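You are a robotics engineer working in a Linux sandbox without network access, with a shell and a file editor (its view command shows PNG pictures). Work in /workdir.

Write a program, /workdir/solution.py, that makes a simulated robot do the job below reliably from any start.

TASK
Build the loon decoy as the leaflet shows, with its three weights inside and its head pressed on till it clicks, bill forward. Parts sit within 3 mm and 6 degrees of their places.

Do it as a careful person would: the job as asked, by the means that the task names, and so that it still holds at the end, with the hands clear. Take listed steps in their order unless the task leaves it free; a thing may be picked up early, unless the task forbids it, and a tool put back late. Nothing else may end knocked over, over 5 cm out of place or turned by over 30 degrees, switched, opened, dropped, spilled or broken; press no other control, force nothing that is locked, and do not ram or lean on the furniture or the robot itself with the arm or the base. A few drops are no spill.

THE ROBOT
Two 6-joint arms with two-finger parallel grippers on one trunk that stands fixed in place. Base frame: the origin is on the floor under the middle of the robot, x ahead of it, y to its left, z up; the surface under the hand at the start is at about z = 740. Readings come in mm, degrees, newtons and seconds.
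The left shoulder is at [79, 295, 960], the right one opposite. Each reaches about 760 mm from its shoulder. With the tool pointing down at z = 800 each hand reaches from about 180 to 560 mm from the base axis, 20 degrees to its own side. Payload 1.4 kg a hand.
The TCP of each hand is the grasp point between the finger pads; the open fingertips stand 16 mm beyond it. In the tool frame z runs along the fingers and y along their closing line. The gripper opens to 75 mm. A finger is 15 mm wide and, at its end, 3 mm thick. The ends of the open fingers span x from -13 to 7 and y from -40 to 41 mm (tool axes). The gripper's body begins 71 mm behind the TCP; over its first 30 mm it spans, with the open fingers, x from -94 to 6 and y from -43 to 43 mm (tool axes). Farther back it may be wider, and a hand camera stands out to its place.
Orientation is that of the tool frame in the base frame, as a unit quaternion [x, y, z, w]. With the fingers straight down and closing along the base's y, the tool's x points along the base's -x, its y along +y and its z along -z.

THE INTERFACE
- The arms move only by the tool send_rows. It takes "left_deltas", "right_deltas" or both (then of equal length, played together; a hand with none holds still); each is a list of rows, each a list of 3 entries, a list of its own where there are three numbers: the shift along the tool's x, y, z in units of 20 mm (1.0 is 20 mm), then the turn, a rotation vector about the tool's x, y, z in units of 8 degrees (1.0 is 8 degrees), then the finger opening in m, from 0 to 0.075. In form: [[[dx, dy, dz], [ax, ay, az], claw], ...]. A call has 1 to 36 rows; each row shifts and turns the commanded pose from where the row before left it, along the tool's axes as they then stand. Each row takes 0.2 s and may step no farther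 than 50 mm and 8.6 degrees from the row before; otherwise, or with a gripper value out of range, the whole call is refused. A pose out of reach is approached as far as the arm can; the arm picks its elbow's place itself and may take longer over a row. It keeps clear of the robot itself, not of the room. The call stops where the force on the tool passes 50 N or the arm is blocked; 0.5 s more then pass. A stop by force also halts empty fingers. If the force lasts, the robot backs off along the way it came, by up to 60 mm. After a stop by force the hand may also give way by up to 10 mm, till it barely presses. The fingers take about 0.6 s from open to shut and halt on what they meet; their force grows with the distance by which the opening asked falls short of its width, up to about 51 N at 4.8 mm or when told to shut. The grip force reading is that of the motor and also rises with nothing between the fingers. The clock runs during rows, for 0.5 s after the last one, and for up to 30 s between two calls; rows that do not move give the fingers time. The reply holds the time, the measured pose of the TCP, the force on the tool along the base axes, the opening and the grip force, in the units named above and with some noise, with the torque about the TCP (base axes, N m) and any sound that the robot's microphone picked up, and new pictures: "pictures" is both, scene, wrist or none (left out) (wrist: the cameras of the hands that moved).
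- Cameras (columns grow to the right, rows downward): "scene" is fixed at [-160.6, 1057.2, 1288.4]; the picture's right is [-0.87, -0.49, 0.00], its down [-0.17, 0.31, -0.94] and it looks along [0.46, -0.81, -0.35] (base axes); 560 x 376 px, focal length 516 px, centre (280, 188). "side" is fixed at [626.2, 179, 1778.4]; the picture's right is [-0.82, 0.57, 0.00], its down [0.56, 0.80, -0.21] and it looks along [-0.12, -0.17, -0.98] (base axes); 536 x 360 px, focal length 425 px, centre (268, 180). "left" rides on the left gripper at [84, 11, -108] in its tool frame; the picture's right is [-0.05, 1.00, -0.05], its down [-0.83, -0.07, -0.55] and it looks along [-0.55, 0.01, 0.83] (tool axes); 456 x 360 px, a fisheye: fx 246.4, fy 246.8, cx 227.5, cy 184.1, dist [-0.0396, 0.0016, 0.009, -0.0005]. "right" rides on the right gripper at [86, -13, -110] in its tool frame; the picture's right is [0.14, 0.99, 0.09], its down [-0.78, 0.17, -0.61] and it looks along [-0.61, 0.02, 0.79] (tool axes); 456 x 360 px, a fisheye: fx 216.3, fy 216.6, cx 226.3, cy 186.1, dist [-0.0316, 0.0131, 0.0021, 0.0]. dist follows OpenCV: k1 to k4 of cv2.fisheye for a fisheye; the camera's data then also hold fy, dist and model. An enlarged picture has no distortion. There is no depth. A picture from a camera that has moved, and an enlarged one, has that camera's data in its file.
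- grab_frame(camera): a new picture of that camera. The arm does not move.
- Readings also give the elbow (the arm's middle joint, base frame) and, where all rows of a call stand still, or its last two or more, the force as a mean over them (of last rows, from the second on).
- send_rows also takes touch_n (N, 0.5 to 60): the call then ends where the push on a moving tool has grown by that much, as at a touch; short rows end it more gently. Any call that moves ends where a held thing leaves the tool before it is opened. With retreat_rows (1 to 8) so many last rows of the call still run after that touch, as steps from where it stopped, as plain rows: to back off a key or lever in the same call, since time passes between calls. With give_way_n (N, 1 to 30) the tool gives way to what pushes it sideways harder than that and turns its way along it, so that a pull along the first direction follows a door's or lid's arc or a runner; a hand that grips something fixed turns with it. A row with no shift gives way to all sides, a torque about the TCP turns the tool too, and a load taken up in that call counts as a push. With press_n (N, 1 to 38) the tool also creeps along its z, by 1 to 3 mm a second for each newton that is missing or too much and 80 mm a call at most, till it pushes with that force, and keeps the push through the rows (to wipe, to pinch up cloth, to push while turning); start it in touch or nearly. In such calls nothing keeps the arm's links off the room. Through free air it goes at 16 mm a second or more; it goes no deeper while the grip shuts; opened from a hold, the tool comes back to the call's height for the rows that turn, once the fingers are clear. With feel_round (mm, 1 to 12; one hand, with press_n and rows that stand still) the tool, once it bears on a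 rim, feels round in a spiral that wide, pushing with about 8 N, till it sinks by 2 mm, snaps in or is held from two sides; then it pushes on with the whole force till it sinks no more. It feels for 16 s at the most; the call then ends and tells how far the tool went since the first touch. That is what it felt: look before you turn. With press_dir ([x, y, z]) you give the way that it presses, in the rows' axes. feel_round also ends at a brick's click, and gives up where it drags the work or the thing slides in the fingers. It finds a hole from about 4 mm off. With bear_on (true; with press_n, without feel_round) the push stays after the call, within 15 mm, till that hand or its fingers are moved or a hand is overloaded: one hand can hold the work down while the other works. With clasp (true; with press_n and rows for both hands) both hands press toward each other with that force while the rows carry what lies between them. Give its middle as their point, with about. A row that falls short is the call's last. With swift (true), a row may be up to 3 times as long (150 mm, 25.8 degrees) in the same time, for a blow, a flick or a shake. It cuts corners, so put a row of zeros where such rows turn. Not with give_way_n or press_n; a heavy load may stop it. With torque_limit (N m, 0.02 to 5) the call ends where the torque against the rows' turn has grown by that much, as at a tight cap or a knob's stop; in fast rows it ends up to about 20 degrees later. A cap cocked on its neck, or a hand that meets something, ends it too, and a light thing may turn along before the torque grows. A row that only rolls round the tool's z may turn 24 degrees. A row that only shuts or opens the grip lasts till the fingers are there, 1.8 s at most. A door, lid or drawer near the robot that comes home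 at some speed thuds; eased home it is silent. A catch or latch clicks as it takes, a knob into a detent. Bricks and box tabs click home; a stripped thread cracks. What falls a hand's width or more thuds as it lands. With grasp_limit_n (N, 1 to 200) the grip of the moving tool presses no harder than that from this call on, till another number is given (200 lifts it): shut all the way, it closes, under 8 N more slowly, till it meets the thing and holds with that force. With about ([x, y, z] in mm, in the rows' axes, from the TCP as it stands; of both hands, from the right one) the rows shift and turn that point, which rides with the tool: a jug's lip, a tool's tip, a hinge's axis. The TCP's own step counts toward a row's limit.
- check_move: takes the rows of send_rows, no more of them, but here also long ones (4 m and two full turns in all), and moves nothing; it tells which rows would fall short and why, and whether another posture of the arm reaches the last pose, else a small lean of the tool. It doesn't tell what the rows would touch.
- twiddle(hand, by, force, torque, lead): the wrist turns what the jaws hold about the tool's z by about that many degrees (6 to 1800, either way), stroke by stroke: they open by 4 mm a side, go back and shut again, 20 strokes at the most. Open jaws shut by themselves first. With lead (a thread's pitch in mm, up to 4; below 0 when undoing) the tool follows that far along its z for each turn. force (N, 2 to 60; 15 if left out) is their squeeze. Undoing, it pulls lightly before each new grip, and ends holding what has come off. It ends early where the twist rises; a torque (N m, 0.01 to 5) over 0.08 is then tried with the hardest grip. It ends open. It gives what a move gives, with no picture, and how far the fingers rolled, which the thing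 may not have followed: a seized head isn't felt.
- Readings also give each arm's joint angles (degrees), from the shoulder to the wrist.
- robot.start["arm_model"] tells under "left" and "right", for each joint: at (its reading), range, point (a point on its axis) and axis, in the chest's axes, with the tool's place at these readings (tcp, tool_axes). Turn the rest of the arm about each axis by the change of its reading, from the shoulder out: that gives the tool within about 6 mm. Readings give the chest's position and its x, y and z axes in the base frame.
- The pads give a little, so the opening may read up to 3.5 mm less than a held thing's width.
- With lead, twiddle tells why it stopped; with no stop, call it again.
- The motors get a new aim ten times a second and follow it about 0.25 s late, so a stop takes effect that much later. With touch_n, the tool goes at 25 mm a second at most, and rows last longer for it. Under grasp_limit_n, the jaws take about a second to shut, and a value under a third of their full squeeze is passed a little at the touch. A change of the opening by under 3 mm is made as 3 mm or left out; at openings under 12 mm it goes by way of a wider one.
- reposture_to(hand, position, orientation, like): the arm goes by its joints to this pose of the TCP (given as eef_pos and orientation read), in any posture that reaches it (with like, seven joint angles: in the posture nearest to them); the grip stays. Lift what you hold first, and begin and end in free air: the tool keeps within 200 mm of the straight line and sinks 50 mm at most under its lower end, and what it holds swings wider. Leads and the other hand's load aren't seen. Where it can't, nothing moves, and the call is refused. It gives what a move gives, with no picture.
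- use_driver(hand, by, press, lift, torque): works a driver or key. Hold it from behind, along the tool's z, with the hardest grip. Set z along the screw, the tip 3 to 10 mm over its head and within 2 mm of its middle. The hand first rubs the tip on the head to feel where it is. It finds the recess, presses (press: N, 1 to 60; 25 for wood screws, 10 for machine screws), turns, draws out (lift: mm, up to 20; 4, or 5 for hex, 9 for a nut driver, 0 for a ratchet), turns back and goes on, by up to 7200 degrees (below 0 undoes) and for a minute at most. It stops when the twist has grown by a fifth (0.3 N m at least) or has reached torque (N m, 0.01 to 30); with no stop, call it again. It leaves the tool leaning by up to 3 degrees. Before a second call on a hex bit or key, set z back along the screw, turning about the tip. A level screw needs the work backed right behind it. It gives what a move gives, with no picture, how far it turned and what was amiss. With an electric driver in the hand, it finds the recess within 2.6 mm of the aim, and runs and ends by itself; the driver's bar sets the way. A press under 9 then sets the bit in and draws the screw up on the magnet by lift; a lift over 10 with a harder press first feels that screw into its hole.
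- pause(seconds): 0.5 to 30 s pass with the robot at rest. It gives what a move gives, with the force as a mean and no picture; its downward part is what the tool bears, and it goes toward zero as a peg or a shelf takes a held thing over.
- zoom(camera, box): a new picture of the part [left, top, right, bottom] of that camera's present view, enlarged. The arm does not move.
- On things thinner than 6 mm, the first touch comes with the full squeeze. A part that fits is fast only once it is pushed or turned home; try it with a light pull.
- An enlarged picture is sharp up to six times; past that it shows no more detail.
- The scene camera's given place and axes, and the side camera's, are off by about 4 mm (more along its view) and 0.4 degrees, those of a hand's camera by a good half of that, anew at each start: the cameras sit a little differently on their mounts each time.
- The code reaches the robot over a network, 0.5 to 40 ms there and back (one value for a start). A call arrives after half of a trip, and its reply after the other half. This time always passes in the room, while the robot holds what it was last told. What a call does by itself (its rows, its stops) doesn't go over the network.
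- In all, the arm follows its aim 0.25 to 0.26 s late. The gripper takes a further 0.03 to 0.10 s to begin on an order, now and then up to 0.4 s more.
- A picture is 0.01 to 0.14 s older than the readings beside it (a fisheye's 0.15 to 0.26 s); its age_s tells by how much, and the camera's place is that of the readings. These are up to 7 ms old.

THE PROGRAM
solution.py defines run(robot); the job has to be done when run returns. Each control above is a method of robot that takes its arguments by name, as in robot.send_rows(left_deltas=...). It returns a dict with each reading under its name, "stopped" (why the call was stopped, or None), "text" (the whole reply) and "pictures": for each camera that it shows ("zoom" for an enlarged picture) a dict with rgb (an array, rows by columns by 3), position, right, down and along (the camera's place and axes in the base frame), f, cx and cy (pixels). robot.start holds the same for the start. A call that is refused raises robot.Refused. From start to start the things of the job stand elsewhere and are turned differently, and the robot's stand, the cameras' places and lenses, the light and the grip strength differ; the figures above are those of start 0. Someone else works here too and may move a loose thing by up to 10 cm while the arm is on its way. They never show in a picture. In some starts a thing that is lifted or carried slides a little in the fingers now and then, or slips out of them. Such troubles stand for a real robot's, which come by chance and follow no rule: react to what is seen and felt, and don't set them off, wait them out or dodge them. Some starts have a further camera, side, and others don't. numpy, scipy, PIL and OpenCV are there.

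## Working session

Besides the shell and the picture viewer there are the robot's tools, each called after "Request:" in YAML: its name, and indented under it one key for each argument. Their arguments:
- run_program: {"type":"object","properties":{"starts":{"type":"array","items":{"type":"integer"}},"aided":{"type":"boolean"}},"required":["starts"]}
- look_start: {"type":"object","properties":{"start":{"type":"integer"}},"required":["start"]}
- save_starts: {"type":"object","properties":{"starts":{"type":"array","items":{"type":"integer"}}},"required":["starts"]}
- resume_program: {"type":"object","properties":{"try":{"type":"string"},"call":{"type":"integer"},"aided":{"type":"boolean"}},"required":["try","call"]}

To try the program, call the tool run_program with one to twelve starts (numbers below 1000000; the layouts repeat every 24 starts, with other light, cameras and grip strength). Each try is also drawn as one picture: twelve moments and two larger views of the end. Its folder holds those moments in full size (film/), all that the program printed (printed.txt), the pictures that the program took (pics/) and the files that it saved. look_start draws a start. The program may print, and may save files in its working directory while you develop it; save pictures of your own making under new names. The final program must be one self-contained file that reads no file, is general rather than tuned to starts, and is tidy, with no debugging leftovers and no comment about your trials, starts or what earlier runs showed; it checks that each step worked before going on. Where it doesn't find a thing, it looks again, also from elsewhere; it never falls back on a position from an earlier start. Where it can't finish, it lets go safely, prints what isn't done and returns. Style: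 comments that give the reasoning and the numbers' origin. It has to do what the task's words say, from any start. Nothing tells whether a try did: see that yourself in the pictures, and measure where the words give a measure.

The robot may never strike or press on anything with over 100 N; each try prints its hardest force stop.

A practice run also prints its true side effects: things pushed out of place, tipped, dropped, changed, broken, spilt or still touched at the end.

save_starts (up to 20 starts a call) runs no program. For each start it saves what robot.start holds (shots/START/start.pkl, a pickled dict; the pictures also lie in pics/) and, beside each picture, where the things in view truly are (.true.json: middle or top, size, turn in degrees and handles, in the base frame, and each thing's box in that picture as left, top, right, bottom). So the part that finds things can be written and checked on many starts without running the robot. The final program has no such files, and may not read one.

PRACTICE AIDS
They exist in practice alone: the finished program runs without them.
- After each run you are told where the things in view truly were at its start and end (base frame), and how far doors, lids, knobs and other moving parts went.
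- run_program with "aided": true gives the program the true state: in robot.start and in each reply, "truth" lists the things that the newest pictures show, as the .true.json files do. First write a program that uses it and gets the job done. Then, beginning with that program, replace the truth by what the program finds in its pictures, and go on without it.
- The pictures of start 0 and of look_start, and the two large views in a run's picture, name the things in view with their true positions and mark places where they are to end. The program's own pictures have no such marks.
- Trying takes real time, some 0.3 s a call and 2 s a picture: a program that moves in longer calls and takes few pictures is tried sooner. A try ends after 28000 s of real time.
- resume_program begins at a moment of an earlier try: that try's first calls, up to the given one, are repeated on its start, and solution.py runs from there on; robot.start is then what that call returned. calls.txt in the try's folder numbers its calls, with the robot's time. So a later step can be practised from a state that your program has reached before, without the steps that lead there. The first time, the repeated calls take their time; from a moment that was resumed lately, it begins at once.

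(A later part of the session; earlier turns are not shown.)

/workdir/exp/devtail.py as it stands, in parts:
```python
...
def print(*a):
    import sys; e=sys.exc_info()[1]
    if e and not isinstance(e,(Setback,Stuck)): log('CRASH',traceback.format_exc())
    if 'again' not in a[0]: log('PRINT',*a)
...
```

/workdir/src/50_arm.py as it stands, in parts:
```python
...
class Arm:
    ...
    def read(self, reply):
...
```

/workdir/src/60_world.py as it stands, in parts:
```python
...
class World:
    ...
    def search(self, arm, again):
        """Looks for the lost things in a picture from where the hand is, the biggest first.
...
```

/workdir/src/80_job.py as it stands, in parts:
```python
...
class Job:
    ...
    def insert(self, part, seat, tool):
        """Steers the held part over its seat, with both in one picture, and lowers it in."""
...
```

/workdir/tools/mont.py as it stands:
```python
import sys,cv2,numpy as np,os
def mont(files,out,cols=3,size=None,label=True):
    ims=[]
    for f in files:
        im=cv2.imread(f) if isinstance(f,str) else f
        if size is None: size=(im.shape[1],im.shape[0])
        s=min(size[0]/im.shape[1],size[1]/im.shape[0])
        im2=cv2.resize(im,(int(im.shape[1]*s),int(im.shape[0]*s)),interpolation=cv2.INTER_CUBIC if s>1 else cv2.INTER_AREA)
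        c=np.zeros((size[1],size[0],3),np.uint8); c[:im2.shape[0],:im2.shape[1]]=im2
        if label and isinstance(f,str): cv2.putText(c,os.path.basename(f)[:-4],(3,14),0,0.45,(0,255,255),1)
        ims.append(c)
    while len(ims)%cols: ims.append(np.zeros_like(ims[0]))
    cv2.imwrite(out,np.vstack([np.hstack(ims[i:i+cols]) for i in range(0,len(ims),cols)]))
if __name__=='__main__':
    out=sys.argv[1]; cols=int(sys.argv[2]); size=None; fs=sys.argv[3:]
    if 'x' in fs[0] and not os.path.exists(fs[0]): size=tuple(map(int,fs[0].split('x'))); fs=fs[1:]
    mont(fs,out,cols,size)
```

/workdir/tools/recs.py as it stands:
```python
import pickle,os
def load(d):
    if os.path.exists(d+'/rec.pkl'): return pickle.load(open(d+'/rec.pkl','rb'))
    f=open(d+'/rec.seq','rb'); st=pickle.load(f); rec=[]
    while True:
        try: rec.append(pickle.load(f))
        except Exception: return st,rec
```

```bash
cd /workdir && python3 - <<'E'
import json,glob
f=sorted(glob.glob('shots/0/pics/*.true.json'))[0]
d=json.load(open(f))
for t in (d if isinstance(d,list) else d.get('things',d)):
    print(t)
E
```

```text
{'name': 'decoy hull', 'centre': [494.0, 25.0, 779.0], 'size': [269.0, 114.0, 77.0], 'yaw': -78.0, 'tilt': 0, 'foot_top_z': [740.0, 818.0], 'box': [55, 173, 181, 247]}
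{'name': 'decoy wing', 'centre': [533.0, 248.0, 753.0], 'size': [163.0, 33.0, 24.0], 'yaw': -87.0, 'tilt': 0, 'foot_top_z': [740.0, 765.0], 'box': [190, 201, 274, 223]}
{'name': 'decoy wing', 'centre': [456.0, 269.0, 753.0], 'size': [163.0, 33.0, 24.0], 'yaw': -89.0, 'tilt': 0, 'foot_top_z': [740.0, 765.0], 'box': [198, 164, 298, 194]}
{'name': 'ballast weight', 'centre': [661.0, -61.0, 754.0], 'size': [22.0, 22.0, 27.0], 'yaw': -153.0, 'tilt': 0, 'foot_top_z': [740.0, 767.0]}
{'name': 'ballast weight', 'centre': [394.0, -62.0, 754.0], 'size': [22.0, 22.0, 27.0], 'yaw': 166.0, 'tilt': 0, 'foot_top_z': [740.0, 767.0], 'box': [48, 155, 65, 172]}
{'name': 'ballast weight', 'centre': [437.0, -219.0, 754.0], 'size': [22.0, 22.0, 27.0], 'yaw': -114.0, 'tilt': 0, 'foot_top_z': [740.0, 767.0], 'box': [9, 182, 22, 196]}
{'name': 'decoy back', 'centre': [642.0, 107.0, 763.0], 'size': [137.0, 41.0, 45.0], 'yaw': 110.0, 'tilt': 0, 'foot_top_z': [741.0, 786.0], 'box': [150, 239, 203, 279]}
{'name': 'decoy tail', 'centre': [330.0, 114.0, 753.0], 'size': [79.0, 39.0, 24.0], 'yaw': -16.0, 'tilt': 0, 'foot_top_z': [741.0, 765.0], 'box': [119, 79, 155, 140]}
{'name': 'striped collar', 'centre': [384.0, 23.0, 748.0], 'size': [45.0, 45.0, 16.0], 'yaw': 132.0, 'tilt': 0, 'foot_top_z': [740.0, 756.0], 'box': [79, 136, 108, 166]}
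{'name': 'decoy head', 'centre': [650.0, -184.0, 754.0], 'size': [111.0, 39.0, 69.0], 'yaw': -126.0, 'tilt': 88, 'foot_top_z': [721.0, 786.0], 'box': [45, 242, 86, 273]}
{'name': 'reel rung', 'centre': [416.0, 420.0, 771.0], 'size': [19.0, 19.0, 60.0], 'yaw': -91.0, 'tilt': 0, 'foot_top_z': [740.0, 801.0], 'box': [331, 143, 355, 169]}
{'name': 'reel rung', 'centre': [500.0, 391.0, 771.0], 'size': [19.0, 19.0, 60.0], 'yaw': -50.0, 'tilt': 0, 'foot_top_z': [740.0, 801.0], 'box': [309, 187, 329, 214]}
{'name': 'reel rung', 'centre': [395.0, 483.0, 771.0], 'size': [19.0, 19.0, 60.0], 'yaw': -94.0, 'tilt': 0, 'foot_top_z': [740.0, 801.0], 'box': [363, 132, 388, 157]}
{'name': 'reel rung', 'centre': [514.0, 474.0, 771.0], 'size': [19.0, 19.0, 60.0], 'yaw': -99.0, 'tilt': 0, 'foot_top_z': [740.0, 801.0], 'box': [346, 189, 366, 215]}
{'name': 'reel knob', 'centre': [583.0, 482.0, 751.0], 'size': [32.0, 32.0, 20.0], 'yaw': -118.0, 'tilt': 0, 'foot_top_z': [740.0, 761.0], 'box': [341, 216, 356, 232]}
```

```bash
cd /workdir && python3 - <<'E'
import glob,re,sys,cv2,numpy as np
sys.path.insert(0,'tools')
import recs
from mont import mont
A=[];B=[]
for d in sorted(glob.glob('runs/048_*'))+sorted(glob.glob('runs/045_*')):
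    L=open(d+'/log.txt').read().split('\n')
    i=next(k for k,l in enumerate(L) if l.startswith('ADVANCE back'))
    j=next(k for k in range(i,len(L)) if L[k].startswith('  pick'))
    m=re.search(r'tool \[.*\] yaw (-?\d+) tilt (\d+)',L[j])
    k=next(re.search(r'k(\d+)',l).group(1) for l in L[j:] if ' back mm' in l)
    st,rec=recs.load(d)
    ty=[t for t in st['truth'] if 'back' in t['name']]
    if not ty: continue
    py=int(re.search(r'\] yaw (-?\d+)',L[j]).group(1))
    if abs((py-ty[0]['yaw']+90)%180-90)>8: continue
    rel=(int(m.group(1))-ty[0]['yaw']+90)%360-90
    ks=[int(re.search(r'k(\d+)',l).group(1)) for l in L[j:j+12] if ' back mm' in l]
    im=cv2.imread(f'{d}/k{ks[1]:03d}.jpg')
    print(d,rel,m.group(2),ks)
    cv2.putText(im,f'{d[-3:]} rel {rel:.0f} t{m.group(2)}',(10,50),0,1.4,(0,255,255),3)
    (A if rel<90 else B).append((int(m.group(2)),im))
A.sort(key=lambda a:a[0]);B.sort(key=lambda a:a[0])
n=min(len(A),len(B),4)
mont([a[1] for a in A[:n]]+[b[1] for b in B[:n]],'v/backsym.png',n,(450,450))
E
```

```text
Traceback (most recent call last):
  File "<stdin>", line 13, in <module>
KeyError: 'truth'
```

View /workdir/v/backsym.png

```text
The path /workdir/v/backsym.png does not exist. Please provide a valid path.
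```

```bash
cd /workdir && cat > /tmp/bs.py <<'E'
import glob,re,sys,cv2,numpy as np
sys.path.insert(0,'tools')
import recs
from mont import mont
A=[];B=[]
for d in sorted(glob.glob('runs/048_*'))+sorted(glob.glob('runs/045_*')):
  try:
    L=open(d+'/log.txt').read().split('\n')
    i=next(k for k,l in enumerate(L) if l.startswith('ADVANCE back'))
    j=next(k for k in range(i,len(L)) if L[k].startswith('  pick'))
    m=re.search(r'tool \[.*\] yaw (-?\d+) tilt (\d+)',L[j])
    c=int(re.search(r'\[c(\d+)',L[j]).group(1))
    st,rec=recs.load(d)
    ty=[t for r in rec[c:c+8] for t in r[2] or [] if 'back' in t['name']]
    if not ty: continue
    rel=(int(m.group(1))-ty[0]['yaw']+90)%360-90
    ks=[int(re.search(r'k(\d+)',l).group(1)) for l in L[j:j+12] if ' back mm' in l]
    im=cv2.imread(f'{d}/k{ks[0]:03d}.jpg')
    print(d,rel,m.group(2),ks)
    cv2.putText(im,f'{d[-3:]} rel {rel:.0f} t{m.group(2)}',(10,50),0,1.4,(0,255,255),3)
    im=cv2.imread(f'{d}/k{ks[1]:03d}.jpg')
    cv2.putText(im,f'{d[-3:]} rel {rel:.0f} t{m.group(2)}',(10,50),0,1.4,(0,255,255),3)
    (A if rel<90 else B).append((int(m.group(2)),im))
  except Exception as e: print(d,repr(e))
A.sort(key=lambda a:a[0]);B.sort(key=lambda a:a[0])
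n=min(len(A),len(B),4)
mont([a[1] for a in A[:n]]+[b[1] for b in B[:n]],'v/backsym.png',n,(450,520))
E
python3 /tmp/bs.py
```

```text
runs/048_start260 -3.0 45 [89, 90, 91]
runs/048_start261 0.0 20 [96, 97, 98]
runs/048_start262 180.0 12 [91, 92, 93]
runs/048_start263 180.0 20 [104, 105, 106]
runs/048_start264 187.0 31 [99, 100, 100, 100, 101, 102]
runs/048_start265 184.0 31 [94, 95, 96]
runs/048_start266 180.0 25 [99, 100, 101]
runs/048_start267 180.0 25 [105, 106, 107]
runs/048_start268 180.0 5 [108, 109, 110]
runs/048_start269 180.0 10 [122, 123, 124]
runs/048_start270 -4.0 40 [96, 97, 98, 98, 99]
runs/048_start271 1.0 12 [98, 99, 100]
runs/045_start233 5.0 36 [90, 90, 90, 91, 92, 92, 92]
runs/045_start240 187.0 31 [96, 97, 97, 97, 98, 99]
runs/045_start241 184.0 31 [87, 88, 89, 89]
runs/045_start242 180.0 25 [104, 105, 106]
runs/045_start243 180.0 25 [101, 102]
runs/045_start244 180.0 5 [113, 114, 115]
runs/045_start245 180.0 15 [138, 139, 139, 139, 140, 141]
runs/045_start246 -4.0 40 [87, 88, 89]
runs/045_start247 180.0 25 [103, 104, 105]
runs/045_start248 0.0 15 [83, 84, 85]
runs/045_start249 180.0 7 [135, 136, 137]
```

View /workdir/v/backsym.png

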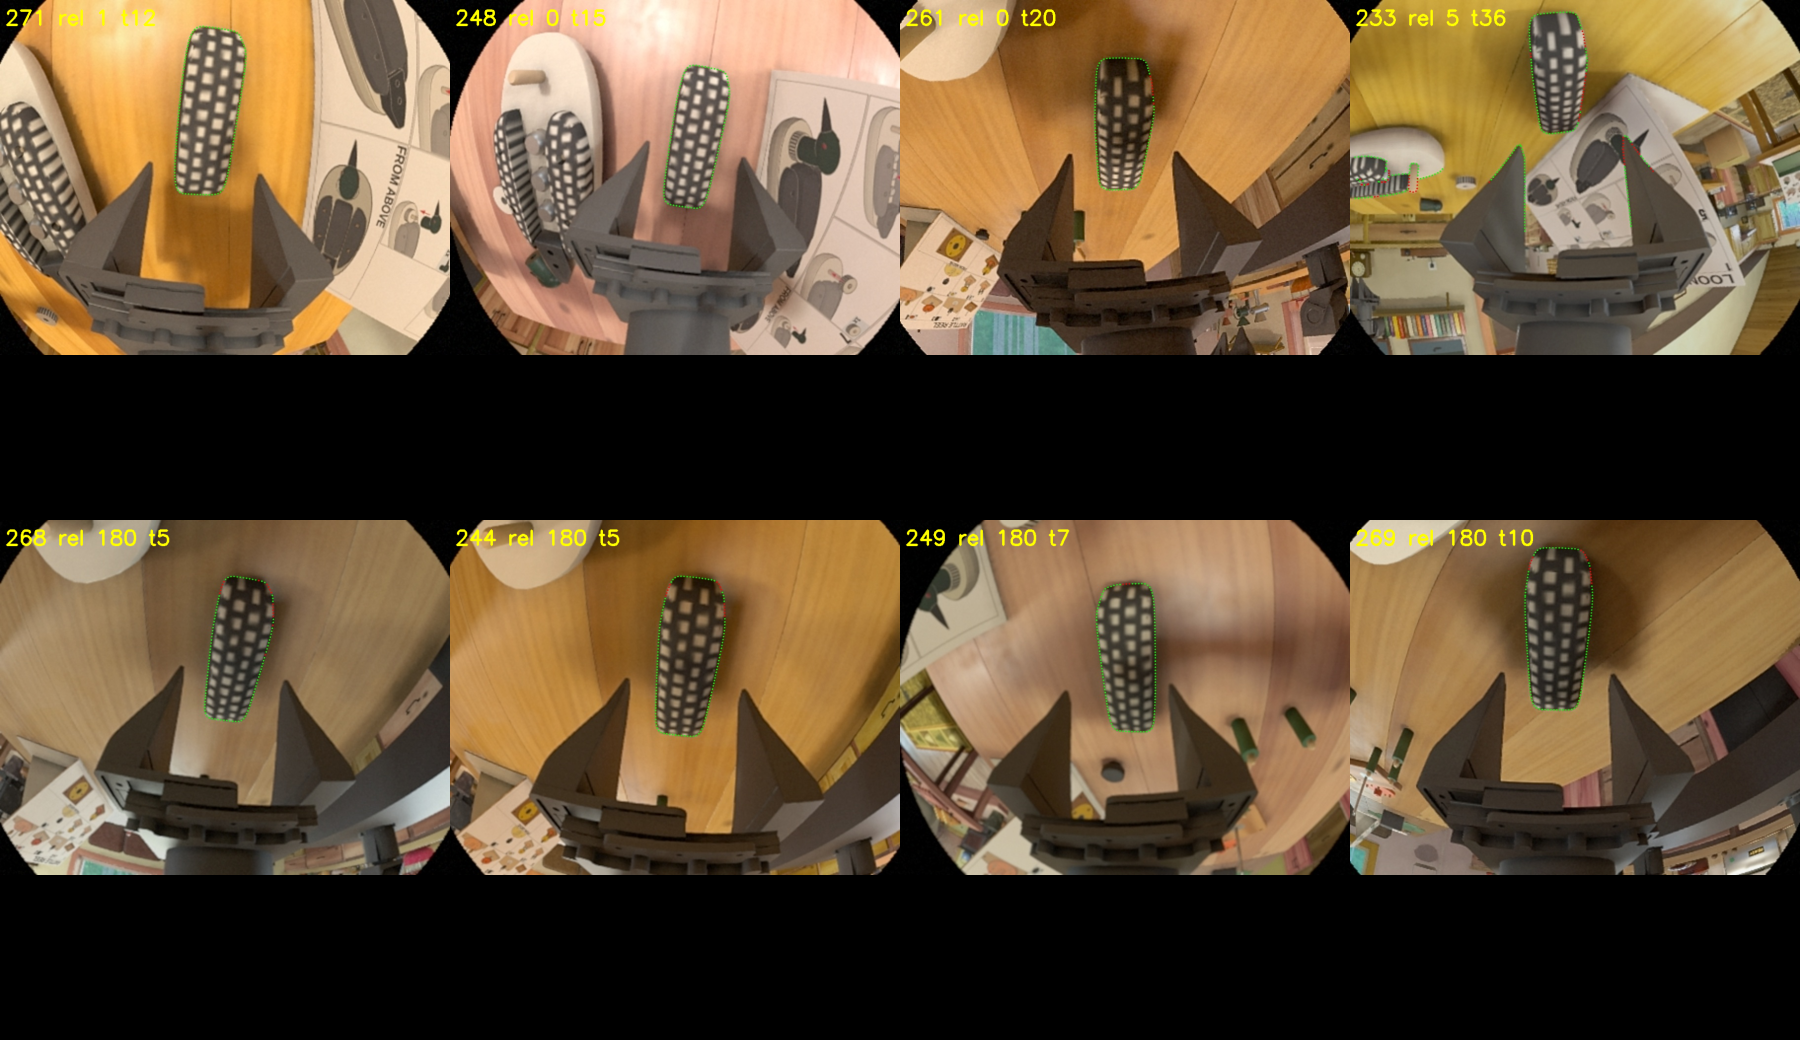

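```bash
cd /workdir && cmp solution.py runs/049_start272/solution.py && echo "same file as tried" && grep -n "^import\|^from" solution.py && grep -H . runs/049_*/printed.txt | sed 's#runs/049_##; s#/printed.txt##'
```

```text
same file as tried
15:import functools
16:import itertools
17:import re
19:import cv2
20:import numpy as np
21:from numpy.lib.stride_tricks import sliding_window_view
22:from scipy import ndimage
23:from scipy.spatial import ConvexHull
24:from scipy.spatial.transform import Rotation
start273:Trying again: the back isn't where it was
start275:Trying again: the weight slipped out of the fingers
start276:Trying again: the wing+ lies otherwise than planned for
start277:Trying again: the wing+ isn't where it was
start278:Trying again: the wing+ slipped out of the fingers
start279:Trying again: the wing+ slipped out of the fingers
start279:Trying again: the head slipped out of the fingers
start279:Trying again: the head lies otherwise than planned for
start280:Trying again: the back isn't properly in the fingers
start281:Trying again: the wing+ slipped out of the fingers
```

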